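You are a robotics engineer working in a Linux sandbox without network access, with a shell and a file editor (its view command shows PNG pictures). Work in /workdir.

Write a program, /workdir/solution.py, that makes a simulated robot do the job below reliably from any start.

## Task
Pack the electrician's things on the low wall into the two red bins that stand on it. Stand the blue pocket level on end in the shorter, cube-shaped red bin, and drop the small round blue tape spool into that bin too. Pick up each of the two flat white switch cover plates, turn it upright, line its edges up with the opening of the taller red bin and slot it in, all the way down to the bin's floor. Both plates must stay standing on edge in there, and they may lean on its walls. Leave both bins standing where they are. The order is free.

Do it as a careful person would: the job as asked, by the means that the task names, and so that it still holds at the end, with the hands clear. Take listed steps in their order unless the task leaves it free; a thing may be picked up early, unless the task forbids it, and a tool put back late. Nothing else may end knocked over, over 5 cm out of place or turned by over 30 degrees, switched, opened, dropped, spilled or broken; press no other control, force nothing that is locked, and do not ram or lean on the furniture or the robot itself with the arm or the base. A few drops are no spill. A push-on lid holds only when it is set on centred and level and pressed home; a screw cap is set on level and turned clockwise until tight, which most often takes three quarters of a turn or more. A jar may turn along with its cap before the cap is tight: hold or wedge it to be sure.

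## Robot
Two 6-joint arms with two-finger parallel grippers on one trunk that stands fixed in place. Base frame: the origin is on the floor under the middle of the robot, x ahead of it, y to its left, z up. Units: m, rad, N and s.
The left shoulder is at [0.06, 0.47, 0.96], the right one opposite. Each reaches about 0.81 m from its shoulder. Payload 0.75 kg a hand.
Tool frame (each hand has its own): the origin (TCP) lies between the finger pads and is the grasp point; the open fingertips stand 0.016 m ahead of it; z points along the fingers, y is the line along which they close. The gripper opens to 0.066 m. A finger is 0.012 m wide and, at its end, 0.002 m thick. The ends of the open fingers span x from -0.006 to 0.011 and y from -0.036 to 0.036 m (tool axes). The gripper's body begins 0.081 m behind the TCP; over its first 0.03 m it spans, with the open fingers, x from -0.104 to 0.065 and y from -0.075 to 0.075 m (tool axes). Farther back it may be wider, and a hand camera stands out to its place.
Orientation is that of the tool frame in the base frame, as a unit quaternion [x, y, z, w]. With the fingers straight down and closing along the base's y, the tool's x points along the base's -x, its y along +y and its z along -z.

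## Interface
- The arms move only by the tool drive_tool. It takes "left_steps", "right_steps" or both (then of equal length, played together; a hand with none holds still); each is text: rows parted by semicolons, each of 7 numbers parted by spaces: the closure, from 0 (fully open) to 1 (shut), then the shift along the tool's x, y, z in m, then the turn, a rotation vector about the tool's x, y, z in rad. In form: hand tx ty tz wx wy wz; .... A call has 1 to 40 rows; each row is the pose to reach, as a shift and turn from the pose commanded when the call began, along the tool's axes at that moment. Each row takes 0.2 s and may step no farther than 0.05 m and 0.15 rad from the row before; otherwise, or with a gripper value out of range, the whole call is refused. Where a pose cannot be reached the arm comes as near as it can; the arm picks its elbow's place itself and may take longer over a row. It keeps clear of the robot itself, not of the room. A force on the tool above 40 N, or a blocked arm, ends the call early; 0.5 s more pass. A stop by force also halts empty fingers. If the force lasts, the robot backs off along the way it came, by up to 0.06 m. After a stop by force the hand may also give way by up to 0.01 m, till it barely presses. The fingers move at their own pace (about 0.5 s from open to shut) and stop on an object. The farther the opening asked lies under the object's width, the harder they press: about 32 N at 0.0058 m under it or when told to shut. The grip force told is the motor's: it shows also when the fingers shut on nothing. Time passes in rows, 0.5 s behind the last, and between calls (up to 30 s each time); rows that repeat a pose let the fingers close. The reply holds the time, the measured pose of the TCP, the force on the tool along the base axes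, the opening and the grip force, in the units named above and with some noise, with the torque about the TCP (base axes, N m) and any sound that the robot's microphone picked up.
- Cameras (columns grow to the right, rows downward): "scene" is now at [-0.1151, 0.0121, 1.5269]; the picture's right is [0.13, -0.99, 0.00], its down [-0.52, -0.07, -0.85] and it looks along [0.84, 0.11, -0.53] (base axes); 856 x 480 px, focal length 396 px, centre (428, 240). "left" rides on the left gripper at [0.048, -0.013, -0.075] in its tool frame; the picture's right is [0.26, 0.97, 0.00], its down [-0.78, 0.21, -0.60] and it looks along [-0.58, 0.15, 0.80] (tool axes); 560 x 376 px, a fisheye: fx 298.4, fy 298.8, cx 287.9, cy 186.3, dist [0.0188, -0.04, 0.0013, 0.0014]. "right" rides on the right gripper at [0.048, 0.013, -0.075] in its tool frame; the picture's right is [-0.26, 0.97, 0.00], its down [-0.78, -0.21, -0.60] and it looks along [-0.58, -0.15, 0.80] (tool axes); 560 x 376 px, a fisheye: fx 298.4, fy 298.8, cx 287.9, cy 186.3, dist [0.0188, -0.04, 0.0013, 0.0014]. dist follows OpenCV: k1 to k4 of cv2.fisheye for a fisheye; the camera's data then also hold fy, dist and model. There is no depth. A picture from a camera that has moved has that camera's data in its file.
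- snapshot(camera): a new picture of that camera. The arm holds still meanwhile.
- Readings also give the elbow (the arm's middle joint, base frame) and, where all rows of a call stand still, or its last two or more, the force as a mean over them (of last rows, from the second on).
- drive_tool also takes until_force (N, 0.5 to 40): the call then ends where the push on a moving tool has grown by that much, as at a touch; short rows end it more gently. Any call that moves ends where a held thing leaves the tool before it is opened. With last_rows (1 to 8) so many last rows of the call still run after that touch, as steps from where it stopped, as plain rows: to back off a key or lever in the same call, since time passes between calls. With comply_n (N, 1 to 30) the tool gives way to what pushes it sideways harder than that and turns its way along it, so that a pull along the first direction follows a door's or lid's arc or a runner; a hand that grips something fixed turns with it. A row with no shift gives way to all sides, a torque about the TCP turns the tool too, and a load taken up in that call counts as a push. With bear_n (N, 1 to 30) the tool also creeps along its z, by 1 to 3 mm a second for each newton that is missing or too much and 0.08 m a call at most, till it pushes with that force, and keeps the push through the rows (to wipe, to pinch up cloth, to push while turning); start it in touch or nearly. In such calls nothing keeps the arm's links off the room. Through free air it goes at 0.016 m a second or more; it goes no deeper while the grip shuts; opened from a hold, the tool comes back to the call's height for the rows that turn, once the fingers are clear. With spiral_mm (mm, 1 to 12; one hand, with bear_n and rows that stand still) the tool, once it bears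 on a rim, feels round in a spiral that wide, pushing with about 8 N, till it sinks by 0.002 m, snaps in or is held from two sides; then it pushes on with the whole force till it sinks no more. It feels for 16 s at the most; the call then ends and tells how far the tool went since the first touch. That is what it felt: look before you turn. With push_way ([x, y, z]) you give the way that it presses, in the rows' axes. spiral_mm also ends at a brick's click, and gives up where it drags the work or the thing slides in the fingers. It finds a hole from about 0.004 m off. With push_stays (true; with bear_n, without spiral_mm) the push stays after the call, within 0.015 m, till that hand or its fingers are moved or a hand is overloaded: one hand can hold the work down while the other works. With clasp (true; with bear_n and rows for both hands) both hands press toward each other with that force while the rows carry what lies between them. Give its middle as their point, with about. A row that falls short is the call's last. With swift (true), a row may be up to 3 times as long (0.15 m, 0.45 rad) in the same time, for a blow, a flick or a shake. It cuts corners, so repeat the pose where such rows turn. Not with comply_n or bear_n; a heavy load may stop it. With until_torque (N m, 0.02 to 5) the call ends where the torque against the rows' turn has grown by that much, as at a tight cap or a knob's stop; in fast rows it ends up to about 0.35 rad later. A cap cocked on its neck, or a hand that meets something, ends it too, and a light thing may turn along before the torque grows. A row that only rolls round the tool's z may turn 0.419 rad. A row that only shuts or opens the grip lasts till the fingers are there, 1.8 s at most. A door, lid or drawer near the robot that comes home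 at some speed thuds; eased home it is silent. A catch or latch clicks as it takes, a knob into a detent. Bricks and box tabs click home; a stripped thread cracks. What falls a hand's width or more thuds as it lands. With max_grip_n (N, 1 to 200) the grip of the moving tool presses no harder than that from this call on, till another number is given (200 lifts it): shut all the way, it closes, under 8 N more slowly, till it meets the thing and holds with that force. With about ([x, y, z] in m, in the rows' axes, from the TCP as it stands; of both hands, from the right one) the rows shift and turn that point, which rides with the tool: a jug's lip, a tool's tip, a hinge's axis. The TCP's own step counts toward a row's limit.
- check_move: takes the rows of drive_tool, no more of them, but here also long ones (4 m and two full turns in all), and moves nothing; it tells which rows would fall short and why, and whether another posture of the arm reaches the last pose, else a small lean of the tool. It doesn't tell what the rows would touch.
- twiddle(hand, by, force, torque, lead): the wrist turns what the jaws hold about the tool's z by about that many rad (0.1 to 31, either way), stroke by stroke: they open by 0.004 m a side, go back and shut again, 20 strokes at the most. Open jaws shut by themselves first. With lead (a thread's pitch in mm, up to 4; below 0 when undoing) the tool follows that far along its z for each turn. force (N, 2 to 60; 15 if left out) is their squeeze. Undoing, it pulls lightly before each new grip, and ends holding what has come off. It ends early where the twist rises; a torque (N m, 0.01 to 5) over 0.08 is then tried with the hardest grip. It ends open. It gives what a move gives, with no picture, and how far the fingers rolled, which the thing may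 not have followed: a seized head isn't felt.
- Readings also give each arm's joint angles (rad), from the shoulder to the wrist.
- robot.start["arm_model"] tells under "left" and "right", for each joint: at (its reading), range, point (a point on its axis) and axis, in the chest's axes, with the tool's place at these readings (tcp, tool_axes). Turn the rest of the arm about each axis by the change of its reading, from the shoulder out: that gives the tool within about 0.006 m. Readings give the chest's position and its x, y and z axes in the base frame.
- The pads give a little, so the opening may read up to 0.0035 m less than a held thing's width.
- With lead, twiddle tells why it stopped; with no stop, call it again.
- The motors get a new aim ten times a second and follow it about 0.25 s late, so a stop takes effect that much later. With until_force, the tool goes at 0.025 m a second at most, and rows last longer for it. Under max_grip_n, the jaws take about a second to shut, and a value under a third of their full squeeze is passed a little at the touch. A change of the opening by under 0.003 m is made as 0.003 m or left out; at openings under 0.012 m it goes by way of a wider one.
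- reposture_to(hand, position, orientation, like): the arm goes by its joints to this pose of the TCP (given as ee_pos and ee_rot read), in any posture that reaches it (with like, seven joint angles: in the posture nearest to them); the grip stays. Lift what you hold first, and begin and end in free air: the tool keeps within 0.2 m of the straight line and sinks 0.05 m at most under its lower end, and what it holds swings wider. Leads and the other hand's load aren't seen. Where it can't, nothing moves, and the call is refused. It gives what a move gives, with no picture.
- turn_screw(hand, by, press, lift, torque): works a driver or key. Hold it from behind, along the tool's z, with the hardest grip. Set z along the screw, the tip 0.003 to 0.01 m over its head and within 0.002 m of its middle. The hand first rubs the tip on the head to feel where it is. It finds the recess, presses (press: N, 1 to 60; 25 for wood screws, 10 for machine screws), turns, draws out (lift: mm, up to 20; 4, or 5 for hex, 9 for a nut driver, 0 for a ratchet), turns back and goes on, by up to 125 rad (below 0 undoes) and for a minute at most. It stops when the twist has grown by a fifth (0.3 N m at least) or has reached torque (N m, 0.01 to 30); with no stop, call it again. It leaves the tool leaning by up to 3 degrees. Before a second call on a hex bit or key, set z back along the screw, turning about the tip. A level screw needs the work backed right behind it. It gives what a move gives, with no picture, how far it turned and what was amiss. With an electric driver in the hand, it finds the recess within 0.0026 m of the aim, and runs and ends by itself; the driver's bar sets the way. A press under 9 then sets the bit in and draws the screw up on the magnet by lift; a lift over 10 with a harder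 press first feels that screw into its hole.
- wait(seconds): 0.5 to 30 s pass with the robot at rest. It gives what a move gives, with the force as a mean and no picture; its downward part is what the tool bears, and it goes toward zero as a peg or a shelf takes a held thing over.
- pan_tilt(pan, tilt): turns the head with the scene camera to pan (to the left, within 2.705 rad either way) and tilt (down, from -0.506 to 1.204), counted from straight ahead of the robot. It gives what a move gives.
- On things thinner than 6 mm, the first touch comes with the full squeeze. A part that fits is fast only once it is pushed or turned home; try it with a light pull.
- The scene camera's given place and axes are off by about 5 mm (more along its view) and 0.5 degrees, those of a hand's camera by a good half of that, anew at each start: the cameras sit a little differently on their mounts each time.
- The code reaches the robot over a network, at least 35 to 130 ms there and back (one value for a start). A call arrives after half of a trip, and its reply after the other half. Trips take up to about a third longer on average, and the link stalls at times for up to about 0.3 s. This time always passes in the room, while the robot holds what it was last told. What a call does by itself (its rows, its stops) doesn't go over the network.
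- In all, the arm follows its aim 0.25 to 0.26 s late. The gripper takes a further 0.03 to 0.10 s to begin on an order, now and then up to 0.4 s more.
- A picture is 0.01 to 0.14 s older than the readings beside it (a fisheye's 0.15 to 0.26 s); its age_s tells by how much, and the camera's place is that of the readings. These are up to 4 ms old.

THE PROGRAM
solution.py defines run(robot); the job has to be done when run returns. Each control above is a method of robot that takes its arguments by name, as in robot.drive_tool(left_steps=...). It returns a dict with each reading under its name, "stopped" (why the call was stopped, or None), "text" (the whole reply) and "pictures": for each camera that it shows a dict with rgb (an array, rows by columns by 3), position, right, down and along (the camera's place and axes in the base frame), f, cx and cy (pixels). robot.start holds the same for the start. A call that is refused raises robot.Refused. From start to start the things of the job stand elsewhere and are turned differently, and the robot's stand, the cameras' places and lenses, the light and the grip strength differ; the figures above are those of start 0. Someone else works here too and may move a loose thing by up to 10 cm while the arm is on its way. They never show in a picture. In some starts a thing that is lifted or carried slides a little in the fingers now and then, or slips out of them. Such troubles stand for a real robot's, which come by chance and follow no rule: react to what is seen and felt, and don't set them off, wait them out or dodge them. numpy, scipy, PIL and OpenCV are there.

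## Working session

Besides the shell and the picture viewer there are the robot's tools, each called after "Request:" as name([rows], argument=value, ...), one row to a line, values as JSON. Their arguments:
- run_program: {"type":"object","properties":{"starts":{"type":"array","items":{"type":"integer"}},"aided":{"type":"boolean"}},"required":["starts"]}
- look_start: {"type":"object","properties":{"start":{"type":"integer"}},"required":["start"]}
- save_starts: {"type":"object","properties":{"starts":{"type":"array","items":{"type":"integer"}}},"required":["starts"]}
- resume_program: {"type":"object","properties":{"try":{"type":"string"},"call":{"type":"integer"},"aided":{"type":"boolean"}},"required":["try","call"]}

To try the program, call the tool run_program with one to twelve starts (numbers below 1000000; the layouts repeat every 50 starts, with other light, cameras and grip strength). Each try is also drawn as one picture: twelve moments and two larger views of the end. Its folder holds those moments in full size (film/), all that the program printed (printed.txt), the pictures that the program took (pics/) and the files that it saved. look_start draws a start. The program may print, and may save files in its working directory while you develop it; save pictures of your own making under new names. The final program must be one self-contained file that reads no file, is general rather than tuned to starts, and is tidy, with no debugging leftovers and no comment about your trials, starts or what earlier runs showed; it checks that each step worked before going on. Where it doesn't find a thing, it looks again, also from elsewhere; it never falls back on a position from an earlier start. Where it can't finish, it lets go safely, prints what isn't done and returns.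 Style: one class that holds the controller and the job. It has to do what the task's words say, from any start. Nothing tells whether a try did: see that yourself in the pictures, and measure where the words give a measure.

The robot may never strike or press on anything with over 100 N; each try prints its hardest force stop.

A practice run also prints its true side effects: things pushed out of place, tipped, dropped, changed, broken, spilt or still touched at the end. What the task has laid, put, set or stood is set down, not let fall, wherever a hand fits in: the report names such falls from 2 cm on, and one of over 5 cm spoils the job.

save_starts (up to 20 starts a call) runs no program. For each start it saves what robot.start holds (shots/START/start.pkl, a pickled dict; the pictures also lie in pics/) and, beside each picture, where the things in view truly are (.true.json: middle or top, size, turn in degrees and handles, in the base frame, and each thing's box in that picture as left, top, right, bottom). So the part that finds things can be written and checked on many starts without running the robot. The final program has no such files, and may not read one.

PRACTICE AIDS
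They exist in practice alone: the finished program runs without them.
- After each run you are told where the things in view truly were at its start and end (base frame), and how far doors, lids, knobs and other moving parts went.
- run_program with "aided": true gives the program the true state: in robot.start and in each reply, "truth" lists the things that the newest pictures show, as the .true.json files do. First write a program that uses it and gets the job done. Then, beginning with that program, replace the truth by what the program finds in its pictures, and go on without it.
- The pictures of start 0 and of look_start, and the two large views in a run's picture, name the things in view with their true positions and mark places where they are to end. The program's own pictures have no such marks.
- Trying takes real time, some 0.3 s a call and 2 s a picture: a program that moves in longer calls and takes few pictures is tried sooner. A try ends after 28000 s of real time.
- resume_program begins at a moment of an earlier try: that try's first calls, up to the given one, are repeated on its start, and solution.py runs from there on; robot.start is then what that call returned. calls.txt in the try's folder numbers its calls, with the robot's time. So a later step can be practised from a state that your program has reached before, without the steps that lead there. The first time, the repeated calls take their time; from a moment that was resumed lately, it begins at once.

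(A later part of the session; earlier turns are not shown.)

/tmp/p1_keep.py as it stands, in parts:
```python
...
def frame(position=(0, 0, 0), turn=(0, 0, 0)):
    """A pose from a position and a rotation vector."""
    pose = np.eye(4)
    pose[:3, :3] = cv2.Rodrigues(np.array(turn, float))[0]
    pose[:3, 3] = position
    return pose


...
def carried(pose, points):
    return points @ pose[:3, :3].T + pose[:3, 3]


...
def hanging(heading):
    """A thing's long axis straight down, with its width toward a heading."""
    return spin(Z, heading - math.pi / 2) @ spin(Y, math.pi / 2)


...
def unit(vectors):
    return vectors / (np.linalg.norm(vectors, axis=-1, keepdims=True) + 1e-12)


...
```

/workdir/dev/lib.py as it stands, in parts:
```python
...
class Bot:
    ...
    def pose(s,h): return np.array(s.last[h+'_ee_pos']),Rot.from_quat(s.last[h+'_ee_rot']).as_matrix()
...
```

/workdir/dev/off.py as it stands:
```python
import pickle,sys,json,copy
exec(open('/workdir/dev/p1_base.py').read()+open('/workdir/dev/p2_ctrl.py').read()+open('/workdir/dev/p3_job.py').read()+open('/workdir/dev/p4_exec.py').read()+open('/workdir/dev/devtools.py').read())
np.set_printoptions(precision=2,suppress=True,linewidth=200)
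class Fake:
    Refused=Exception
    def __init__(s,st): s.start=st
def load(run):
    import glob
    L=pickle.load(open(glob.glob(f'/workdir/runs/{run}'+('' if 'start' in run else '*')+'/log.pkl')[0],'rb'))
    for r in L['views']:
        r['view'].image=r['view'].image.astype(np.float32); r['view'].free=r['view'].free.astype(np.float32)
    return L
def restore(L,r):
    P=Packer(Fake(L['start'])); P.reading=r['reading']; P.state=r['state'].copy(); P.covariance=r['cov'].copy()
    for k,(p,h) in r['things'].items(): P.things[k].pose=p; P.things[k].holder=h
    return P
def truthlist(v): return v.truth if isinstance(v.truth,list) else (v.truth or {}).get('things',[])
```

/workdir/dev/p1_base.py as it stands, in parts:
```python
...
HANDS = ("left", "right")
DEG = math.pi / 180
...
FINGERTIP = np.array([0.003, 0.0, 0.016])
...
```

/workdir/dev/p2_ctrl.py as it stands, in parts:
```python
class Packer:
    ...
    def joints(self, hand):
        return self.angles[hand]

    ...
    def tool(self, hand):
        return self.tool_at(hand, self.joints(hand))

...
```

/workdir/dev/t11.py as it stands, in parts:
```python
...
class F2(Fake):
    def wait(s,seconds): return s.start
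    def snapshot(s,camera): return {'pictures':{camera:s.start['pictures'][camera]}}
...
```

```bash
cd /workdir/dev; cat > /tmp/c.py <<'EOF'
exec(open('/workdir/dev/off.py').read())
np.set_printoptions(precision=4,suppress=True)
for run in ('015_start1','015_start0','015_start4','015_start3','015_start5','015_start14'):
    L=load(run); prev=None
    for r in L['views']:
        if r['things']['spool'][1] and prev is not None and not prev['things']['spool'][1] :
            P=restore(L,prev); h=r['things']['spool'][1]
            P.angles={k:prev['view'].joints[k] for k in HANDS}
            T=P.tool(h); tip=carried(T,FINGERTIP); d=T[:3,2]; f=unit(d*[1,1,0])
            print(run,prev['n'],h,'tilt %.0f'%(math.acos(-d[2])/DEG),'tip-spool fwd %.1f up %.1f'%((tip-P.spool.pose[:3,3])@f*1e3,(tip-P.spool.pose[:3,3])[2]*1e3),'gap',r['reading'][h+'_finger_gap'])
        prev=r
L=load('015_start1'); prev=L['views'][18]; P=restore(L,prev); h='right'
P.angles={k:prev['view'].joints[k] for k in HANDS}
T=P.tool(h); tip=carried(T,FINGERTIP); d=T[:3,2]; f=unit(d*[1,1,0])
print('fail tilt %.0f'%(math.acos(-d[2])/DEG),'tip-spool fwd %.1f up %.1f'%((tip-P.spool.pose[:3,3])@f*1e3,(tip-P.spool.pose[:3,3])[2]*1e3),T)
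EOF
python3 /tmp/c.py; cd ../runs; python3 - <<'EOF'
import cv2,numpy as np
a=cv2.imread('015_start1/pics/094_right.png'); b=cv2.imread('016_start1/s4.png')
a=np.clip(a*1.5,0,255).astype(np.uint8)
cv2.imwrite('/tmp/a.png',cv2.resize(np.hstack([a[30:230,100:460],b[30:230,100:460]]),None,fx=2.5,fy=2.5,interpolation=cv2.INTER_CUBIC))
EOF
```

```text
015_start0 17 left tilt 38 tip-spool fwd 1.6 up -1.1 gap 0.0403
015_start4 21 right tilt 30 tip-spool fwd 0.2 up -0.1 gap 0.0401
015_start4 27 left tilt 45 tip-spool fwd 1.3 up -0.5 gap 0.0405
015_start3 18 left tilt 30 tip-spool fwd 1.2 up -0.8 gap 0.0406
015_start5 17 left tilt 20 tip-spool fwd 1.1 up 0.3 gap 0.0403
015_start14 17 left tilt 20 tip-spool fwd 0.9 up 0.0 gap 0.0402
fail tilt 44 tip-spool fwd 0.4 up -2.9 [[-0.7077  0.1343  0.6937  0.583 ]
 [ 0.0952  0.9909 -0.0948 -0.0635]
 [-0.7001 -0.001  -0.714   0.8892]
 [ 0.      0.      0.      1.    ]]
```

View /tmp/a.png

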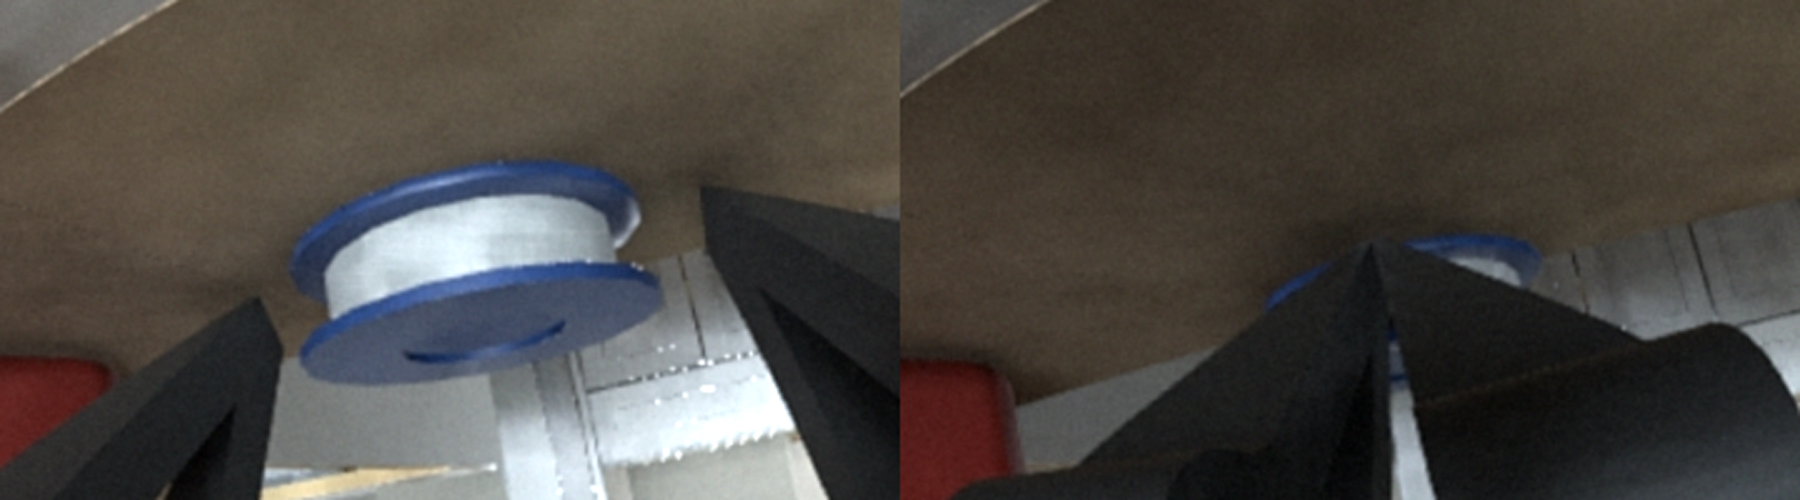

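```bash
cd /workdir; cat > solution.py <<'EOF'
import numpy as np, cv2
def run(robot):
    def snap(n):
        robot.wait(seconds=0.5)
        p=robot.snapshot(camera='right')['pictures']['right']['rgb']
        cv2.imwrite('s%s.png'%n, np.clip(p[...,::-1]*1.5,0,255).astype(np.uint8))
    print(robot.start['right_ee_pos'],robot.start['right_ee_rot'])
    r=robot.drive_tool(right_steps='0 -0.004 0 0.0035 0 0 0;0 -0.004 0 0.0035 0 0 0')
    print(r['right_ee_pos']); snap(0)
    for f in (4,8,14,22,200):
        r=robot.drive_tool(right_steps='1 0 0 0 0 0 0;1 0 0 0 0 0 0;1 0 0 0 0 0 0',max_grip_n=f)
        print(f,r['time_s'],r['right_finger_gap'],r['right_gripper_force'],r['stopped'],[l for l in r['text'].split('\n') if 'heard' in l])
        snap(f)
        r=robot.wait(seconds=0.5); print('  ',r['right_finger_gap'],r['right_gripper_force'])
EOF
```

```text
(no output)
```

Request:
resume_program(try="015_start1", call=79)

```text
start 1: the program ran to its end; ended at 111 s after 23 calls; force stops 0; side effects: thread tape is still touched; picture: runs/017_start1/film.png
truly, at the start (base frame, m): pocket level middle [0.556, 0.208, 0.883], turned -121.0 degrees; thread tape spool middle [0.59, -0.067, 0.878], turned 108.0 degrees; switch cover plate middle [0.557, -0.317, 0.875], turned -178.0 degrees; switch cover plate middle [0.56, -0.447, 0.875], turned -90.0 degrees; tall parts bin middle [0.573, -0.187, 0.939], turned 114.0 degrees
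truly, at the end (base frame, m): pocket level middle [0.584, 0.385, 0.961], turned -74.0 degrees; thread tape spool middle [0.593, -0.064, 0.879], turned 117.0 degrees; switch cover plate middle [0.557, -0.317, 0.875], turned -178.0 degrees; tall parts bin top [0.573, -0.187, 0.876], turned 114.0 degrees; switch cover plate middle [0.56, -0.447, 0.875], turned -90.0 degrees; tall parts bin middle [0.573, -0.187, 0.939], turned 114.0 degrees; shed door key middle [0.531, 0.619, 0.873], turned to -0.0 degrees (shut -22.0, open 22.0); parts bin middle [0.555, 0.406, 0.919], turned 11.0 degrees; key bunch middle [0.57, 0.557, 0.879], turned -90.0 degrees; side door key middle [0.57, 0.639, 0.873], turned to 0.0 degrees (shut -22.0, open 22.0)
truly, parts that move: shed door key turns from -22 (shut) to 22 (open) degrees: -0 at the start, -0 to -0 on the way, -0 at the end; side door key turns from -22 (shut) to 22 (open) degrees: 0 at the start, 0 to 0 on the way, 0 at the end
[0.5849, -0.0721, 0.8878] [0.081, 0.924, -0.033, 0.372]
[0.5908, -0.0715, 0.888]
4 94.8 0.0508 4.1 None []
   0.0508 4.0
8 98.4 0.0504 5.5 None []
   0.0504 6.6
14 101.9 0.05 12.1 None []
   0.05 11.7
22 105.5 0.05 18.9 None []
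   0.05 19.2
200 109.0 0.0497 31.4 None []
   0.0497 32.3
```

```bash
cd /workdir/dev; cat > t20.py <<'EOF'
exec(open('/workdir/dev/off.py').read())
np.set_printoptions(precision=3,suppress=True,linewidth=200)
L=load(sys.argv[1]); a,b=int(sys.argv[2]),int(sys.argv[3]); h=sys.argv[4] if len(sys.argv)>4 else 'right'
for e in L['log']:
    if a<=e['n']<=b:
        r=e['reply']; R=Rotation.from_quat(r[h+'_ee_rot']).as_matrix()
        print(e['n'],e['control'],r['time_s'],np.array(r[h+'_ee_pos']),'z',R[:,2],'y',R[:,1],'F',r[h+'_contact_force'],'gap',r[h+'_finger_gap'],'q',np.delete(r[h+'_joint angles'],2),'goal',e['goal'][h],r.get('stopped'))
        if e['control']=='drive_tool': print('      ',str(e['args'])[:400])
EOF
python3 t20.py 015_start5 151 158; echo; python3 t20.py 015_start1 231 237; echo;  grep -n "release right" -A6 ../runs/015_start3/printed.txt | cut -c1-200
```

```text
151 drive_tool 183.2 [ 0.551 -0.114  1.012] z [ 0.125  0.487 -0.865] y [ 0.992 -0.029  0.127] F [7.9, 4.3, 6.8] gap 0.0042 q [0.508 0.681 0.796 0.389 1.307 2.04 ] goal [0.503 0.68  0.795 0.391 1.31  2.04 ] None
       {'right_steps': '1.00000 -0.00278 -0.00038 0.00701 0.00528 0.00288 0.00246; 1.00000 -0.00660 -0.00022 0.01402 0.00783 0.00059 0.00364; 1.00000 -0.01041 -0.00005 0.02103 0.01039 -0.00170 0.00482; 1.00000 -0.01041 -0.00005 0.02103 0.01039 -0.00170 0.00482'}
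152 drive_tool 184.7 [ 0.551 -0.114  1.01 ] z [ 0.122  0.486 -0.865] y [ 0.992 -0.029  0.124] F [-22.4, -12.4, -6.1] gap 0.0133 q [0.508 0.682 0.796 0.389 1.307 2.039] goal [0.503 0.68  0.795 0.391 1.31  2.04 ] None
       {'right_steps': '0.80303 0.00000 0.00000 0.00000 0.00000 0.00000 0.00000; 0.80303 0.00000 0.00000 0.00000 0.00000 0.00000 0.00000; 0.80303 0.00000 0.00000 0.00000 0.00000 0.00000 0.00000'}
153 drive_tool 186.4 [ 0.549 -0.112  1.06 ] z [ 0.213  0.551 -0.807] y [ 0.972 -0.038  0.231] F [26.9, 14.5, 8.4] gap 0.0133 q [0.508 0.579 0.852 0.414 1.227 2.002] goal [0.501 0.577 0.853 0.418 1.226 1.999] None
       {'right_steps': '0.80303 0.01706 0.00174 -0.03235 -0.05681 0.04079 -0.02718; 0.80303 0.02312 0.00260 -0.04270 -0.08185 0.06110 -0.03929; 0.80303 0.02919 0.00347 -0.05304 -0.10689 0.08142 -0.05139; 0.80303 0.03527 0.00435 -0.06339 -0.13193 0.10175 -0.06347; 0.80303 0.03527 0.00435 -0.06339 -0.13193 0.10175 -0.06347'}
154 drive_tool 188.0 [ 0.549 -0.112  1.06 ] z [ 0.216  0.552 -0.805] y [ 0.971 -0.038  0.235] F [-2.5, -0.4, -8.9] gap 0.0658 q [0.508 0.574 0.86  0.415 1.22  1.997] goal [0.501 0.577 0.853 0.418 1.226 1.999] None
       {'right_steps': '0.00000 0.00000 0.00000 0.00000 0.00000 0.00000 0.00000; 0.00000 0.00000 0.00000 0.00000 0.00000 0.00000 0.00000; 0.00000 0.00000 0.00000 0.00000 0.00000 0.00000 0.00000'}
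155 reposture_to 189.3 [ 0.549 -0.112  1.111] z [ 0.216  0.556 -0.803] y [ 0.972 -0.046  0.23 ] F [-27.4, -14.5, -15.5] gap 0.0658 q [0.504 0.661 0.531 0.396 1.442 2.101] goal [0.501 0.677 0.502 0.397 1.457 2.101] None
156 reposture_to 191.1 [ 0.55  -0.115  1.1  ] z [ 0.275  0.445 -0.852] y [0.39  0.758 0.522] F [-26.5, -15.6, -15.5] gap 0.0658 q [0.548 0.651 0.552 0.241 1.438 1.065] goal [0.568 0.634 0.572 0.175 1.429 0.579] stopped (right hand): the force on the tool passed its limit at 40 N (the readings are from after the stop); the commanded pose is now the measured one
157 reposture_to 192.6 [ 0.486 -0.405  1.162] z [ 0.24   0.141 -0.961] y [0.228 0.953 0.197] F [19.8, 2.1, 12.1] gap 0.0658 q [0.098 0.131 1.086 0.119 1.667 0.379] goal [0.096 0.128 1.095 0.119 1.662 0.38 ] None
158 reposture_to 194.0 [ 0.272 -0.55   1.158] z [ 0.018 -0.006 -1.   ] y [ 0.056  0.998 -0.005] F [11.0, -3.4, 9.3] gap 0.0658 q [-0.36  -0.394  1.632  0.     1.887 -0.305] goal [-0.357 -0.396  1.638 -0.003  1.886 -0.304] None

231 drive_tool 276.9 [ 0.564 -0.19   0.996] z [ 0.166  0.083 -0.983] y [-0.911 -0.369 -0.185] F [5.8, 2.2, 7.2] gap 0.0043 q [ 0.51   0.726  0.686 -0.009  1.545 -1.449] goal [ 0.51   0.735  0.672 -0.01   1.555 -1.444] None
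       {'right_steps': '1.00000 0.00011 -0.00011 0.01260 -0.00934 0.00106 0.00003; 1.00000 0.00019 -0.00057 0.02220 -0.01669 0.00188 0.00013; 1.00000 0.00028 -0.00103 0.03180 -0.02404 0.00270 0.00020; 1.00000 0.00028 -0.00103 0.03180 -0.02404 0.00270 0.00020'}
232 drive_tool 279.0 [ 0.564 -0.19   0.996] z [ 0.166  0.083 -0.983] y [-0.911 -0.369 -0.185] F [-3.2, -2.1, -2.4] gap 0.0133 q [ 0.51   0.726  0.686 -0.01   1.545 -1.449] goal [ 0.51   0.735  0.672 -0.01   1.555 -1.444] None
       {'right_steps': '0.80303 0.00000 0.00000 0.00000 0.00000 0.00000 0.00000; 0.80303 0.00000 0.00000 0.00000 0.00000 0.00000 0.00000; 0.80303 0.00000 0.00000 0.00000 0.00000 0.00000 0.00000'}
233 drive_tool 280.6 [ 0.564 -0.191  1.046] z [ 0.286  0.15  -0.946] y [-0.879 -0.351 -0.322] F [28.6, 15.7, 10.8] gap 0.0133 q [ 0.51   0.595  0.775 -0.009  1.443 -1.449] goal [ 0.511  0.605  0.759 -0.011  1.452 -1.447] None
       {'right_steps': '0.80303 -0.00043 -0.00423 -0.03553 0.07621 -0.00907 -0.00079; 0.80303 -0.00072 -0.00606 -0.04777 0.11226 -0.01323 -0.00187; 0.80303 -0.00102 -0.00791 -0.06001 0.14831 -0.01739 -0.00298; 0.80303 -0.00131 -0.00976 -0.07225 0.18437 -0.02155 -0.00410; 0.80303 -0.00131 -0.00976 -0.07225 0.18437 -0.02155 -0.00410'}
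234 drive_tool 283.1 [ 0.564 -0.191  1.048] z [ 0.286  0.15  -0.946] y [-0.879 -0.351 -0.322] F [1.0, 0.7, 0.3] gap 0.0659 q [ 0.51   0.595  0.771 -0.009  1.447 -1.449] goal [ 0.511  0.605  0.759 -0.011  1.452 -1.447] None
       {'right_steps': '0.00000 0.00000 0.00000 0.00000 0.00000 0.00000 0.00000; 0.00000 0.00000 0.00000 0.00000 0.00000 0.00000 0.00000; 0.00000 0.00000 0.00000 0.00000 0.00000 0.00000 0.00000'}
235 reposture_to 284.7 [ 0.546 -0.199  1.107] z [ 0.506  0.04  -0.862] y [-0.055 -0.995 -0.079] F [21.8, 14.9, 11.4] gap 0.0659 q [ 0.599  0.41   0.935 -0.262  1.332 -2.466] goal [ 0.6    0.409  0.941 -0.265  1.331 -2.469] None
236 wait 285.8 [ 0.546 -0.199  1.107] z [ 0.509  0.039 -0.86 ] y [-0.052 -0.996 -0.076] F [21.5, 15.4, 11.1] gap 0.0659 q [ 0.6    0.407  0.939 -0.265  1.328 -2.466] goal [ 0.6    0.409  0.941 -0.265  1.331 -2.469] None

90:   release right at [ 0.5754 -0.1017  0.9958] err [ 0.7 -1.   2.6] 0.3° F [5.4, 3.9, 7.3] gap 0.0045
91-   c197 gap 0.013 -> 0.0134
92-   c199 gap 0.066 -> 0.0658
93-   TRUTH [('pocket level', [0.599, 0.393, 0.961], 162.0), ('thread tape ', [0.556, 0.419, 0.882], 50.0), ('switch cover', [0.555, -0.093, 0.922], 112.0), ('switch cover', [0.56, -0.416, 0.875], -14
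94- v49 c205 right sur 2 tall 0.93/140 (10,-1,1,-0°); seco 0.97/22 (10,-1,-0,0°);
95-   SLOTTED [ 0.47 -0.25 -0.25  0.45 -0.27 -0.27  0.45 -0.27 -0.27  0.41 -0.29 -0.29
96-  0.4  -0.3  -0.3 ] [ 0.006 -0.332]
--
121:   release right at [ 0.573  -0.0962  0.9971] err [ 0.  -1.3  2.4] 0.6° F [3.7, 2.3, 6.8] gap 0.0045
122-   c257 gap 0.013 -> 0.0134
123-   c259 gap 0.066 -> 0.0655
124-   TRUTH [('pocket level', [0.599, 0.393, 0.961], 162.0), ('thread tape ', [0.556, 0.419, 0.882], 50.0), ('switch cover', [0.559, -0.117, 0.923], 100.0), ('switch cover', [0.561, -0.114, 0.928], -
125- v62 c264 right sur 0 tall 0.01/125 (5,23,1,12°);
126-   SLOTTED [-0.79 -0.64 -0.29 -0.81 -0.72 -0.34 -0.8  -0.66 -0.28 -0.83 -0.86 -0.43
127- -0.83 -0.78 -0.26] [0.022 0.087]
```

```bash
cd /workdir; cat > solution.py <<'EOF'
import numpy as np, cv2
def run(robot):
    def snap(n):
        robot.wait(seconds=0.5)
        for cam in ('right','scene'):
            r=robot.snapshot(camera=cam)
            p=r['pictures'][cam]['rgb']
            cv2.imwrite('s%s_%s.png'%(n,cam), np.clip(p[...,::-1]*1.5,0,255).astype(np.uint8))
        tr=r['truth']; tr=tr if isinstance(tr,list) else tr.get('things',[])
        print(n,r['right_ee_pos'],[(k['name'][:12],k['centre'],k.get('yaw')) for k in tr if 'centre' in k and ('plate' in k['name'] or 'tall' in k['name'])])
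    snap(0)
    robot.drive_tool(right_steps='0.80303 0 0 0 0 0 0;0.80303 0 0 0 0 0 0;0.80303 0 0 0 0 0 0'); snap(1)
    robot.drive_tool(right_steps='0.80303 -0.00043 -0.00423 -0.03553 0.07621 -0.00907 -0.00079; 0.80303 -0.00072 -0.00606 -0.04777 0.11226 -0.01323 -0.00187; 0.80303 -0.00102 -0.00791 -0.06001 0.14831 -0.01739 -0.00298; 0.80303 -0.00131 -0.00976 -0.07225 0.18437 -0.02155 -0.00410; 0.80303 -0.00131 -0.00976 -0.07225 0.18437 -0.02155 -0.00410'); snap(2)
    robot.drive_tool(right_steps='0 0 0 0 0 0 0;0 0 0 0 0 0 0;0 0 0 0 0 0 0'); snap(3)
EOF
```

```text
(no output)
```

Request:
resume_program(try="015_start1", call=231, aided=true)

```text
start 1: the program crashed; ended at 278 s after 3 calls; force stops 0; side effects: thread tape on the floor; switch cover is still touched; picture: runs/018_start1/film.png
truly, at the start (base frame, m): pocket level middle [0.556, 0.208, 0.883], turned -121.0 degrees; thread tape spool middle [0.59, -0.067, 0.878], turned 108.0 degrees; switch cover plate middle [0.557, -0.317, 0.875], turned -178.0 degrees; switch cover plate middle [0.56, -0.447, 0.875], turned -90.0 degrees; tall parts bin middle [0.573, -0.187, 0.939], turned 114.0 degrees
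truly, at the end (base frame, m): pocket level middle [0.584, 0.385, 0.961], turned -74.0 degrees; parts bin top [0.555, 0.406, 0.876], turned 11.0 degrees; thread tape spool middle [1.469, -0.071, 0.006], turned 88.0 degrees; switch cover plate middle [0.555, -0.195, 0.923], turned -156.0 degrees; switch cover plate middle [0.577, -0.185, 0.938], turned 23.0 degrees; tall parts bin middle [0.558, -0.194, 0.939], turned 114.0 degrees; shed door key middle [0.531, 0.619, 0.873], turned to -0.0 degrees (shut -22.0, open 22.0); parts bin middle [0.555, 0.406, 0.919], turned 11.0 degrees; key bunch middle [0.57, 0.557, 0.879], turned -90.0 degrees; side door key middle [0.57, 0.639, 0.873], turned to 0.0 degrees (shut -22.0, open 22.0)
truly, parts that move: shed door key turns from -22 (shut) to 22 (open) degrees: -0 at the start, -0 to -0 on the way, -0 at the end; side door key turns from -22 (shut) to 22 (open) degrees: 0 at the start, 0 to 0 on the way, 0 at the end
Traceback (most recent call last):
  File "solution.py", line 11, in run
    snap(0)
    ~~~~^^^
  File "solution.py", line 10, in snap
    print(n,r['right_ee_pos'],[(k['name'][:12],k['centre'],k.get('yaw')) for k in tr if 'centre' in k and ('plate' in k['name'] or 'tall' in k['name'])])
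            ~^^^^^^^^^^^^^^^^
KeyError: 'right_ee_pos'
```

```bash
cd /workdir/runs; for s in 0 1 3 4 5 14; do echo "== $s"; grep -E "PLAN tall|release right|lower 5|TRUTH" 015_start$s/printed.txt | sed -e "s/('pocket[^)]*),//; s/('thread[^)]*),//; s/('parts bin[^)]*)//" | cut -c1-260 | awk '/PLAN tall/{p=1} p'; done
```

```text
== 0
  PLAN tall bin 0.9s ('cl 0.0034', array([0.42, 0.38, 0.97, 0.55, 1.32, 1.62]), (array([ 0.   , -0.006,  0.14 ]), 0.016, 16))
      lower 5 -0.5 -0.5
   release right at [ 0.5593 -0.1404  1.0057] err [ 0.2 -1.  -0.5] 0.4° F [6.9, 2.4, 5.6] gap 0.0043
   TRUTH [  ('switch cover', [0.555, -0.145, 0.93], 15.0), ('switch cover', [0.56, -0.447, 0.875], -90.0), ('tall parts b', [0.572, -0.14, 0.939], 105.0), ]
  PLAN tall bin 0.7s ('cl 0.0051', array([0.41, 0.42, 0.91, 0.56, 1.34, 1.63]), (array([ 0.   , -0.015,  0.14 ]), 0.001, 16))
  PLAN tall bin 0.9s ('cl 0.0044', array([0.44, 0.26, 1.18, 0.49, 1.12, 1.56]), (array([ 0.   , -0.012,  0.14 ]), 0.001, 24))
      lower 5 2.1 2.1
   release right at [ 0.5696 -0.1387  0.9905] err [ 1.6 -0.7  2.1] 0.9° F [-15.9, -7.1, -2.2] gap 0.0043
   TRUTH [  ('switch cover', [0.555, -0.144, 0.93], 15.0), ('switch cover', [0.562, -0.143, 0.93], 15.0), ('tall parts b', [0.571, -0.14, 0.939], 105.0), ]
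== 1
  PLAN tall bin 0.8s ('cl 0.0048', array([ 0.51,  0.47,  0.7 ,  0.  ,  1.66, -1.45]), (array([ 3.142,  0.012, -0.209]), 0.016, 8))
      lower 5 3.0 3.0
   release right at [ 0.5622 -0.1914  1.0072] err [-0.9  0.3  3. ] 0.3° F [5.8, 3.7, 8.2] gap 0.0043
   TRUTH [  ('switch cover', [0.571, -0.187, 0.922], -156.0), ('switch cover', [0.56, -0.447, 0.875], -90.0), ('tall parts b', [0.573, -0.187, 0.939], 114.0), ]
  PLAN tall bin 0.8s ('cl 0.0050', array([ 0.53,  0.27,  1.05, -0.03,  1.36, -1.42]), (array([ 3.142,  0.018, -0.209]), 0.006, 16))
      lower 5 1.0 1.0
   release right at [ 0.5687 -0.1859  0.9976] err [-0.6  0.6  1. ] 0.5° F [5.8, 2.2, 7.2] gap 0.0043
   TRUTH [  ('switch cover', [0.554, -0.195, 0.924], -156.0), ('switch cover', [0.557, -0.194, 0.927], 24.0), ('tall parts b', [0.557, -0.194, 0.939], 114.0), ]
== 3
  PLAN tall bin 0.6s ('cl 0.0034', array([ 0.65,  0.53,  0.7 , -0.16,  1.29, -2.64]), (array([-0.209,  0.006, -0.14 ]), 0.006, 8))
      lower 5 2.6 2.6
   release right at [ 0.5754 -0.1017  0.9958] err [ 0.7 -1.   2.6] 0.3° F [5.4, 3.9, 7.3] gap 0.0045
   TRUTH [  ('switch cover', [0.555, -0.093, 0.922], 112.0), ('switch cover', [0.56, -0.416, 0.875], -144.0), ('tall parts b', [0.556, -0.091, 0.939], 22.0), ]
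  PLAN tall bin 0.4s ('cl 0.0045', array([ 0.66,  0.54,  0.69, -0.17,  1.29, -2.63]), (array([-0.209,  0.012, -0.14 ]), 0.006, 8))
      lower 5 2.4 2.4
   release right at [ 0.573  -0.0962  0.9971] err [ 0.  -1.3  2.4] 0.6° F [3.7, 2.3, 6.8] gap 0.0045
   TRUTH [  ('switch cover', [0.559, -0.117, 0.923], 100.0), ('switch cover', [0.561, -0.114, 0.928], -80.0), ('tall parts b', [0.561, -0.114, 0.939], 10.0), ]
== 4
  PLAN tall bin 0.9s ('cl 0.0049', array([ 0.45,  0.25,  1.03, -0.02,  1.45, -1.09]), (array([ 3.142,  0.006, -0.14 ]), 0.006, 16))
      lower 5 1.7 1.7
   release right at [ 0.5623 -0.2445  1.0006] err [0.4 0.6 1.7] 0.4° F [-2.3, -0.5, 3.1] gap 0.0044
   TRUTH [  ('switch cover', [0.552, -0.255, 0.93], 0.0), ('switch cover', [0.56, -0.497, 0.875], -90.0), ('tall parts b', [0.569, -0.25, 0.939], -90.0), ]
  PLAN tall bin 0.7s ('cl 0.0055', array([ 0.43,  0.26,  1.03, -0.01,  1.44, -1.1 ]), (array([ 3.142,  0.012, -0.14 ]), 0.001, 16))
      lower 5 -0.3 -0.3
   release right at [ 0.5655 -0.2487  0.9908] err [-1.2  1.  -0.3] 0.4° F [-19.0, -7.4, -5.3] gap 0.0044
   TRUTH [  ('switch cover', [0.552, -0.255, 0.93], 0.0), ('switch cover', [0.559, -0.249, 0.93], 180.0), ('tall parts b', [0.568, -0.25, 0.939], -90.0), ]
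== 5
  PLAN tall bin 0.5s ('cl 0.0036', array([0.5 , 0.49, 0.76, 0.43, 1.38, 2.06]), (array([-0.419,  0.   ,  0.14 ]), 0.025, 8))
      lower 5 -0.2 -0.2
   release right at [ 0.5521 -0.1171  1.0114] err [-0.9  1.8 -0.2] 0.2° F [7.9, 4.3, 6.8] gap 0.0042
   TRUTH [  ('switch cover', [0.555, -0.124, 0.932], -173.0), ('switch cover', [0.56, -0.447, 0.875], -90.0), ]
== 14
  PLAN tall bin 0.5s ('cl 0.0025', array([0.55, 0.54, 0.81, 0.67, 1.21, 1.73]), (array([-0.419, -0.006,  0.209]), 0.038, 8))
      lower 5 -0.1 -0.1
   release right at [ 0.5456 -0.0434  1.0201] err [-0.2 -0.6 -0.1] 0.7° F [5.3, 3.6, 6.2] gap 0.0042
   TRUTH [  ('switch cover', [0.55, -0.073, 0.932], -148.0), ('switch cover', [0.56, -0.447, 0.875], -90.0), ('tall parts b', [0.569, -0.056, 0.939], 122.0), ]
  PLAN tall bin 0.2s ('cl 0.0018', array([0.56, 0.62, 0.67, 0.58, 1.17, 2.01]), (array([-0.628, -0.015,  0.14 ]), 0.025, 8))
      lower 5 1.8 1.8
   release right at [ 0.5694 -0.0422  1.0088] err [ 0.2 -0.2  1.8] 0.5° F [4.3, 3.5, 7.5] gap 0.0042
   TRUTH [  ('switch cover', [0.55, -0.073, 0.932], -148.0), ('switch cover', [0.568, -0.053, 0.93], 8.0), ('tall parts b', [0.569, -0.056, 0.939], 122.0), ]
```

```bash
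which gcc cc g++ clang; python3 -c "import mujoco" ; python3 -c "import numba"; python3 -m pip list 2>/dev/null | head -40; cd /workdir/dev; cat t13.py; cat t16.py
```

```text
exec(open('off.py').read())
import os
def layout(s):
    st=pickle.load(open(f'../shots/{s}/start.pkl','rb')); P=Packer(Fake(st)); T={}
    for c in ('scene','left','right'):
        for k in json.load(open(f'../shots/{s}/pics/000_{c}.true.json'))['things']:
            if 'yaw' in k and 'centre' in k: T[(k['name'],round(k['centre'][1],3))]=k
    P.put(P.wall,frame((.512,0,WALL_TOP)),[0]*6)
    for n,t in P.things.items():
        if n=='wall': continue
        c=sorted([k for (m,_),k in T.items() if m==TRUE_NAME[n]],key=lambda k:-k['centre'][1])
        if n=='second plate': c=c[1:]
        if c: k=c[0]; t.pose=frame((*k['centre'][:2],WALL_TOP+t.model.size[2]/2),Z*k['yaw']*DEG)
    if P.cube.pose is None:
        keys=[k for (m,_),k in T.items() if m=='key bunch']; y=keys[0]['centre'][1]-.137 if keys else max(.42,P.level.pose[1,3]+.15)
        P.cube.pose=frame((.57,y,WALL_TOP+.0475),Z*s*.3)
    if P.tall.pose is None: P.tall.pose=frame((.57,-.14,WALL_TOP+.0675))
    P.fence_off(); return P
if __name__=='__main__':
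  for s in map(int,sys.argv[2:]):
    P=layout(s); print('== start',s,'rel yaw %.0f'%(wrapped(heading_of(P.tall.pose[:3,0])-heading_of(P.toward('right',P.tall.pose)),math.pi)/DEG))
    if 'l' in sys.argv[1]:
        t0=time.time(); p=P.plan_level('left'); t1=time.time()
        if not p: print('  NO LEVEL'); continue
        g=inverse(p.hold); st=P.plan_standing('left',g)
        print('  level %.1fs up %.3f tilt %.0f cam %+.1f cl %.3f q'%(t1-t0,-carried(p.hold,FINGERTIP)[0],math.degrees(math.asin(p.hold[0,2])),p.hold[0,0],p.clearance),p.q,'stand cl %.3f'%st.clearance,st.q)
        P.level.pose=P.cube.pose@st.path[-1]; P.level.packed=True
        t0=time.time(); p=P.plan_spool('left',P.spool.pose)
        if not p:
            p=P.plan_spool('right',P.spool.pose); print('  RELAY',p and (p.clearance,p.q)); continue
        P.spool.pose=inverse(p.hold); P.spool.holder='left'; d=P.plan_drop('left')
        print('  spool %.1fs tilt %.0f cl %.3f'%(time.time()-t0,math.degrees(math.acos(-p.hold[2,2]*.99999)),p.clearance),p.q,'drop',d and ('%.3f'%d.clearance,d.path[-1][:3,3]*1e3,round(math.degrees(math.acos(-d.poses[-1][2,2]*.99999))),d.q))
    if 'p' in sys.argv[1]:
      for pl in P.plates:
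        t0=time.time(); holds=[(a*.00002,P.plate_hold(a)) for a in (0,15,30,45,60,75)]
        p=P.plan_slotting('right',pl,holds); t1=time.time()
        print('  slot %.1fs D %.3f'%(t1-t0,np.linalg.norm((P.tall.pose[:3,3]-P.arms['right'].shoulder)[:2])),p and 'skew %.0f aside %.0f lean %.0f drop %.0f tip %d cl %.1f'%(wrapped(p.stand[0],math.pi)/DEG,p.stand[1]*1e3*np.sign(p.stand[2]),p.stand[2]/DEG,p.choice[1]*1e3,p.choice[2],p.clearance*1e3),end='')
        if not p: break
        if 's' in sys.argv[1]:
          for n in range(8):
            k=P.plan_pickup('right',pl,pl.pose,p.hold)
            if k: print('    pickup cl %.4f'%k.clearance,k.q); break
            t0=time.time(); d=P.plan_sliding('right',pl,p.hold)
            if not d: print('    NO SLIDE'); break
            print('    slide %.1fs'%(time.time()-t0),pl.pose[:2,3]*1e3,round(heading_of(pl.pose[:3,0])/DEG),'->',d.finish[:2,3]*1e3,round(heading_of(d.finish[:3,0])/DEG),'n',len(d.poses)-1,'sweep %.4f hand %.4f gap %.3f tilt %.0f'%(d.sweep,d.stroke.clearance,d.stroke.gap,math.degrees(math.acos(-d.stroke.hold[2,2]*.99999))))
            pl.pose=d.finish
        turn,aside,lean=p.stand; pl.pose=None
        rest=P.resting_lean(turn,aside,np.sign(lean)); print('      rest %.0f hold %.0f'%(rest/DEG,heading_of(p.hold[:3,2])/DEG))
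        pl.pose=P.tall.pose@P.slotted(turn,aside,rest); pl.packed=True
exec(open('off.py').read())
L=load(sys.argv[1]); out=[]
for n in map(int,sys.argv[3:]):
    r=[r for r in L['views'] if r['n']==n][0]; P=restore(L,r); v=r['view']; P.angles=v.joints
    b=P.tall if sys.argv[2]=='t' else P.cube
    cam=P.poses_in(v,P.fit(v,[b]).state)[0]; h=b.model.size/2
    g=np.dstack(np.meshgrid(np.linspace(-1.15,1.15,200)*h[0],np.linspace(-1.15,1.15,200)*h[1],[h[2]])).reshape(-1,3)
    rgb=sampled(v.image,project(v.lens,cam,carried(b.pose,g)).reshape(200,200,2))
    f=lambda a:np.repeat(np.clip(a*255,0,255)[...,None],3,2)
    out.append(np.hstack([np.clip(rgb*2,0,255),f(rgb[...,1]/(rgb[...,0]+3)),f(rgb[...,1]/100),f(likeness('red',rgb)),f(likeness('blue',rgb))]))
cv2.imwrite('/tmp/a.png',np.vstack(out)[...,::-1])which: no gcc in (/usr/local/sbin:/usr/local/bin:/usr/sbin:/usr/bin:/sbin:/bin)
which: no cc in (/usr/local/sbin:/usr/local/bin:/usr/sbin:/usr/bin:/sbin:/bin)
which: no g++ in (/usr/local/sbin:/usr/local/bin:/usr/sbin:/usr/bin:/sbin:/bin)
which: no clang in (/usr/local/sbin:/usr/local/bin:/usr/sbin:/usr/bin:/sbin:/bin)
Traceback (most recent call last):
  File "<string>", line 1, in <module>
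    import numba
ModuleNotFoundError: No module named 'numba'
```

```bash
python3 -c "import mujoco; print(mujoco.__version__)"
```

```text
3.10.0
```

```bash
cd /workdir/dev; cat > lean_sim.py <<'EOF'
exec(open('/workdir/dev/off.py').read())
import mujoco
def make(mu,tc=0.008):
    walls=''
    for ax,half in ((0,.049),(1,.044)):
        for s in (-1,1):
            tilt=math.atan(.005/.131); c=half-.003-.0025+.005
            if ax==0: walls+=f'<geom type="box" size=".005 .06 .07" pos="{s*c} 0 .0655" euler="0 {s*tilt} 0"/>'
            else: walls+=f'<geom type="box" size=".06 .005 .07" pos="0 {s*c} .0655" euler="{-s*tilt} 0 0"/>'
    pl=''.join(f'<body pos="{k} 1 0.003"><freejoint/><geom type="box" size=".057 .035 .00275" mass=".025"/></body>' for k in range(2))
    m=mujoco.MjModel.from_xml_string(f'<mujoco><compiler angle="radian"/><option timestep="0.002" cone="elliptic" impratio="10"/><default><geom friction="{mu} .005 .0001" solref="{tc} 1"/></default><worldbody><geom type="plane" size="3 3 1"/>{walls}{pl}</worldbody></mujoco>')
    return m,mujoco.MjData(m)
def pose(turn,aside,lean,h,along=0): return frame(turn=Z*turn)@frame((along,aside,0),-X*lean)@frame(Z*(h+.057))@hanging(0)
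def setp(d,k,T):
    q=Rotation.from_matrix(T[:3,:3]).as_quat(); d.qpos[7*k:7*k+7]=[*T[:3,3],q[3],*q[:3]]; d.qvel[6*k:6*k+6]=0
def result(d,k):
    R=d.xmat[k+1].reshape(3,3); return math.degrees(math.asin(abs(R[2,2]))), d.xpos[k+1].copy(), R
def drop(m,d,k,T,t=1.2):
    setp(d,k,T); mujoco.mj_step(m,d,int(t/.002)); return result(d,k)
if __name__=='__main__':
    cases=[(0,-6,8,16,'21/17'),(0,-12,12,19,'slid'),(12,-6,8,8.6,'slid'),(0,-6,8,7.7,'21/17'),(24,0,8,25,'13'),(24,-6,12,38,'13/25')]
    rng=np.random.default_rng(0)
    for tc in (.004,.01,.02):
      for mu in (.15,.2,.25,.3,.35,.4,.5):
        m,d=make(mu,tc); out=[]
        for sk,a,l,h,exp in cases:
            r=[]
            for n in range(5):
                mujoco.mj_resetData(m,d); e=rng.normal(size=3)*(n>0)
                lean,p,R=drop(m,d,0,pose((sk+e[0])*DEG,(a+e[1])*1e-3,(l+.5*e[2])*DEG,h*1e-3)); r.append('%2.0f'%lean)
            out.append(' '.join(r))
        print(tc,mu,' | '.join(out))
    print([c[4] for c in cases])
EOF
python3 lean_sim.py
```

```text
0.004 0.15 39 39 39 39 39 | 39 39 39 39 39 | 39 39 39 39 39 | 39 39 39 39 39 | 39 39 13 39 39 | 39 39 39 39 39
0.004 0.2 21 21 22 21 22 | 24 39 24 39 24 | 39 39 39 39 39 | 22 21 22 22 22 | 13 39 14 39 13 | 14 12 39 39 39
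0.004 0.25 21 21 20 22 21 | 23 23 24 24 24 | 28 28 39 39 27 | 22 22 21 23 24 | 12 11 11 12 12 | 14 12 15 14 16
0.004 0.3 21 22 22 21 22 | 23 23 23 24 24 | 26 24 27 26 28 | 22 22 22 22 22 | 12 12 12 13 11 | 13 13 13 13 11
0.004 0.35 21 22 22 21 21 | 23 23 24 24 24 | 26 25 27 27 24 | 22 22 22 22 21 | 12 11 12 11 11 | 13 12  9  0 11
0.004 0.4 21 21 21 22 21 | 23 24 24 23 26 | 26 26 25 26 26 | 22 22 23 22 22 | 12 11 10 12 12 | 13 29 29 13 14
0.004 0.5 21 21 21 21 21 | 23 24 23 23 23 | 21 22 21 20 20 | 22 22 22 22 23 | 12 11 11 12 12 | 13 23 21 14 13
0.01 0.15 39 39 39 39 39 | 39 39 39 39 39 | 39 39 39 39 39 | 39 39 39 39 39 | 39 12 39 39 39 | 39 39 39 39 39
0.01 0.2 21 21 20 21 21 | 24 39 24 24 23 | 39 39 39 39 39 | 22 21 23 23 22 | 14 13 39 13 13 | 12 39 39 39 13
0.01 0.25 21 21 22 21 22 | 23 24 24 23 24 | 39 39 39 39 39 | 22 21 22 22 22 | 12 13 12 13 12 | 12 12 39 13 12
0.01 0.3 21 21 21 21 21 | 23 23 24 24 24 | 27 28 27 26 26 | 22 23 23 21 22 | 12 13 12 13 13 | 12 11 17 13 12
0.01 0.35 21 22 21 21 21 | 23 23 24 24 23 | 27 26 26 26 26 | 22 21 22 23 21 | 12 12 13 13 13 | 12 12 12 14 13
0.01 0.4 21 22 21 20 21 | 23 24 23 23 23 | 26 25 25 26 24 | 22 22 22 22 22 | 12 11 12 12 12 | 12 13 12 12 11
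0.01 0.5 21 22 20 22 21 | 23 24 24 23 23 | 22 24 21 23 22 | 22 22 22 22 22 | 11 12 11 12 11 | 12 11 12 12 12
0.02 0.15 39 39 39 39 39 | 39 39 39 39 39 | 39 39 39 39 39 | 39 39 39 39 39 | 39 39 39 39 39 | 39 39 13 39 39
0.02 0.2 21 22 21 21 22 | 39 23 23 39 39 | 39 39 39 39 39 | 22 23 21 21 22 | 39 12 39 13 39 | 12 12 39 14 39
0.02 0.25 21 21 21 21 21 | 24 24 23 24 23 | 39 39 39 39 39 | 22 21 22 23 23 | 13 13 12 13 11 | 12 13 14 12 13
0.02 0.3 21 20 21 21 21 | 24 23 23 24 24 | 27 27 26 28 28 | 22 22 21 23 21 | 12 13 13 11 13 | 12 13 11 11 12
0.02 0.35 21 22 22 21 21 | 24 24 25 24 22 | 27 27 28 27 27 | 22 22 22 23 22 | 12 11 12 12 11 | 12 13 12 11 14
0.02 0.4 21 21 22 22 21 | 24 24 24 24 23 | 27 26 26 26 26 | 22 22 21 23 22 | 12 11 12 12 12 | 12 13 14 13 11
0.02 0.5 21 22 22 21 21 | 24 23 23 24 23 | 20 18 17 22 20 | 22 22 22 21 22 | 11 11 11 12 11 | 12 12 13 13 12
['21/17', 'slid', 'slid', '21/17', '13', '13/25']
```

```bash
cd /workdir/dev; cat > lean2.py <<'EOF'
exec(open('lean_sim.py').read().split("if __name__")[0])
rng=np.random.default_rng(0)
m,d=make(.195,.01)
asides=(-12,-9,-6,-3,0,3,6,9)
print('aside',asides)
for l,h in ((5,3),(5,14),(8,6),(12,6),(8,25)):
    print('lean',l,'drop',h)
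    for sk in (0,6,12,18,24,30,36,42,48,54):
        out=[]
        for a in asides:
            r=[]
            for n in range(12):
                mujoco.mj_resetData(m,d); e=rng.normal(size=5)
                r.append(drop(m,d,0,pose((sk+1.5*e[0])*DEG,(a+1.2*e[1])*1e-3,(l+.7*e[2])*DEG,max(.5,h+e[3])*1e-3,e[4]*1e-3),1.5)[0])
            r=np.array(r); out.append('%3.0f%% %2.0f'%(100*np.mean(r>30),np.median(r)))
        print('  skew %2d'%sk,' | '.join(out))
EOF
time python3 lean2.py
```

```text
aside (-12, -9, -6, -3, 0, 3, 6, 9)
lean 5 drop 3
  skew  0 100% 39 |  83% 39 |  25% 22 |   0% 21 |   0% 19 |   0% 17 |   0% 16 |   0% 15
  skew  6 100% 39 | 100% 39 |  67% 39 |  25% 22 |   0% 20 |   0% 18 |   0% 17 |   0% 16
  skew 12 100% 39 | 100% 39 | 100% 39 | 100% 39 | 100% 39 |  50% 31 |  17% 20 |   0% 12
  skew 18 100% 39 | 100% 39 | 100% 39 | 100% 39 | 100% 39 | 100% 39 |  42% 13 |   0% 11
  skew 24 100% 39 |  83% 39 |  75% 39 |  42% 16 |   8% 14 |  17% 13 |   8% 11 |   0%  9
  skew 30  75% 39 |  50% 28 |  58% 39 |  33% 15 |   8% 13 |   0% 11 |   0%  9 |   0%  8
  skew 36  58% 39 |  17% 17 |   8% 16 |   8% 14 |   0% 11 |   0%  9 |   0%  8 |   0%  6
  skew 42   0% 19 |   0% 17 |   0% 16 |   0% 13 |   0% 11 |   0%  9 |   0%  7 |   0%  5
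  skew 48   0% 17 |   0% 17 |   0% 15 |   0% 14 |   0% 10 |   0%  7 |   0%  6 |   0%  5
  skew 54   0% 15 |   0% 15 |   0% 15 |   0% 12 |   0%  9 |   0%  8 |   0%  6 |   0%  4
lean 5 drop 14
  skew  0 100% 39 |  58% 39 |   0% 22 |   0% 20 |   0% 18 |   0% 17 |   0% 15 |   0% 14
  skew  6 100% 39 | 100% 39 |  58% 39 |   8% 21 |   0% 20 |   0% 18 |   0% 17 |   0% 15
  skew 12 100% 39 | 100% 39 | 100% 39 | 100% 39 |  67% 39 |  17% 22 |   0% 20 |   0% 11
  skew 18 100% 39 | 100% 39 | 100% 39 | 100% 39 | 100% 39 |  58% 39 |  17% 12 |   0% 10
  skew 24 100% 39 |  75% 39 |  75% 39 |  58% 39 |  25% 13 |   8% 12 |   0% 10 |   0%  8
  skew 30  67% 39 |  33% 18 |  50% 27 |  25% 14 |  17% 13 |   0% 11 |   0%  8 |   0%  7
  skew 36  42% 19 |  42% 18 |   0% 15 |   0% 13 |   8% 11 |   0%  9 |   0%  8 |   0%  5
  skew 42   8% 19 |   8% 17 |   0% 15 |   0% 13 |   0% 10 |   0%  8 |   0%  7 |   0%  4
  skew 48   0% 17 |   0% 17 |   0% 15 |   0% 12 |   0%  8 |   0%  7 |   0%  6 |   0%  5
  skew 54   0% 15 |   0% 15 |   0% 15 |   0% 10 |   0%  9 |   0%  6 |   0%  5 |   0%  5
lean 8 drop 6
  skew  0 100% 39 |  58% 39 |   0% 22 |   0% 20 |   0% 19 |   0% 17 |   0% 16 |   0% 14
  skew  6 100% 39 | 100% 39 |  75% 39 |  25% 21 |  17% 20 |   0% 18 |   0% 17 |   0% 15
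  skew 12 100% 39 | 100% 39 | 100% 39 | 100% 39 |  92% 39 |  50% 31 |   8% 20 |   0% 12
  skew 18 100% 39 | 100% 39 | 100% 39 | 100% 39 |  92% 39 | 100% 39 |  17% 12 |   0%  9
  skew 24 100% 39 |  92% 39 |  75% 39 |  50% 27 |  50% 27 |  17% 12 |   0%  9 |   0%  8
  skew 30  50% 29 |  50% 28 |  42% 16 |  25% 15 |   8% 12 |   0% 11 |   0%  8 |  17%  7
  skew 36  67% 39 |  25% 17 |  25% 16 |   0% 14 |   0% 11 |   0%  9 |   8%  7 |  50% 23
  skew 42   0% 19 |   0% 17 |   0% 15 |   0% 13 |   0% 10 |   0%  8 |   0%  7 |  17% 21
  skew 48   0% 17 |   0% 17 |   0% 15 |   0% 11 |   0% 10 |   0%  7 |   0%  6 |   0% 21
  skew 54   0% 15 |   0% 15 |   0% 13 |   0% 11 |   0%  8 |   0%  8 |   0%  6 |   0% 17
lean 12 drop 6
  skew  0 100% 39 |  67% 39 |   0% 22 |   0% 20 |   0% 18 |   0% 16 |   0% 16 |   0% 14
  skew  6 100% 39 |  92% 39 |  75% 39 |  33% 22 |   0% 20 |   0% 19 |   0% 17 |   0% 13
  skew 12 100% 39 | 100% 39 | 100% 39 | 100% 39 | 100% 39 |  33% 23 |   0% 16 |   0% 11
  skew 18 100% 39 | 100% 39 | 100% 39 | 100% 39 |  67% 39 |  25% 12 |   0% 11 |   8% 10
  skew 24 100% 39 |  92% 39 |  67% 39 |  67% 39 |  25% 13 |   0% 11 |  17%  9 |  67% 39
  skew 30  92% 39 |  50% 28 |  33% 17 |  42% 14 |   0% 11 |   0% 10 |  67% 39 |  92% 39
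  skew 36  33% 19 |  25% 17 |  25% 16 |   0% 13 |   0% 10 |  25% 17 | 100% 39 | 100% 39
  skew 42   8% 22 |   8% 18 |   0% 13 |   0% 11 |   0% 10 |  17% 17 |  50% 31 |  83% 39
  skew 48   0% 17 |   0% 15 |   0% 11 |   0% 11 |   0% 10 |   0% 17 |   0% 19 |  42% 24
  skew 54   0% 14 |   0% 14 |   0% 12 |   0% 11 |   0% 11 |   0% 13 |   0% 16 |   0% 18
lean 8 drop 25
  skew  0  83% 39 |  17% 23 |   0% 20 |   0% 19 |   0% 17 |   0% 16 |   0% 14 |   0% 13
  skew  6 100% 39 |  67% 39 |  33% 22 |   0% 20 |   0% 18 |   0% 17 |   0% 15 |   0% 14
  skew 12 100% 39 | 100% 39 | 100% 39 | 100% 39 |  58% 39 |   0% 20 |   0% 12 |   0% 10
  skew 18 100% 39 | 100% 39 | 100% 39 | 100% 39 |  83% 39 |  25% 14 |   0% 10 |   0%  9
  skew 24 100% 39 |  75% 39 |  17% 16 |  83% 39 |  33% 13 |   0% 10 |   0%  8 |   0%  6
  skew 30  50% 28 |  25% 16 |  25% 15 |  25% 13 |   0% 11 |   0%  9 |  25%  8 |  50% 23
  skew 36  33% 18 |   0% 15 |   8% 13 |   0% 12 |   0% 10 |   0%  8 |  25%  7 | 100% 39
  skew 42  17% 17 |   0% 16 |   0% 14 |   0% 11 |   0%  9 |   8%  7 |  42% 15 | 100% 39
  skew 48   0% 18 |   0% 16 |   0% 13 |   0% 10 |   0%  8 |   0%  7 |   0% 19 |  25% 22
  skew 54   0% 15 |   0% 15 |   0% 12 |   0%  9 |   0%  7 |   0%  6 |   0% 12 |   8% 17
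real	0m31.812s
user	0m31.974s
sys	0m0.036s
```

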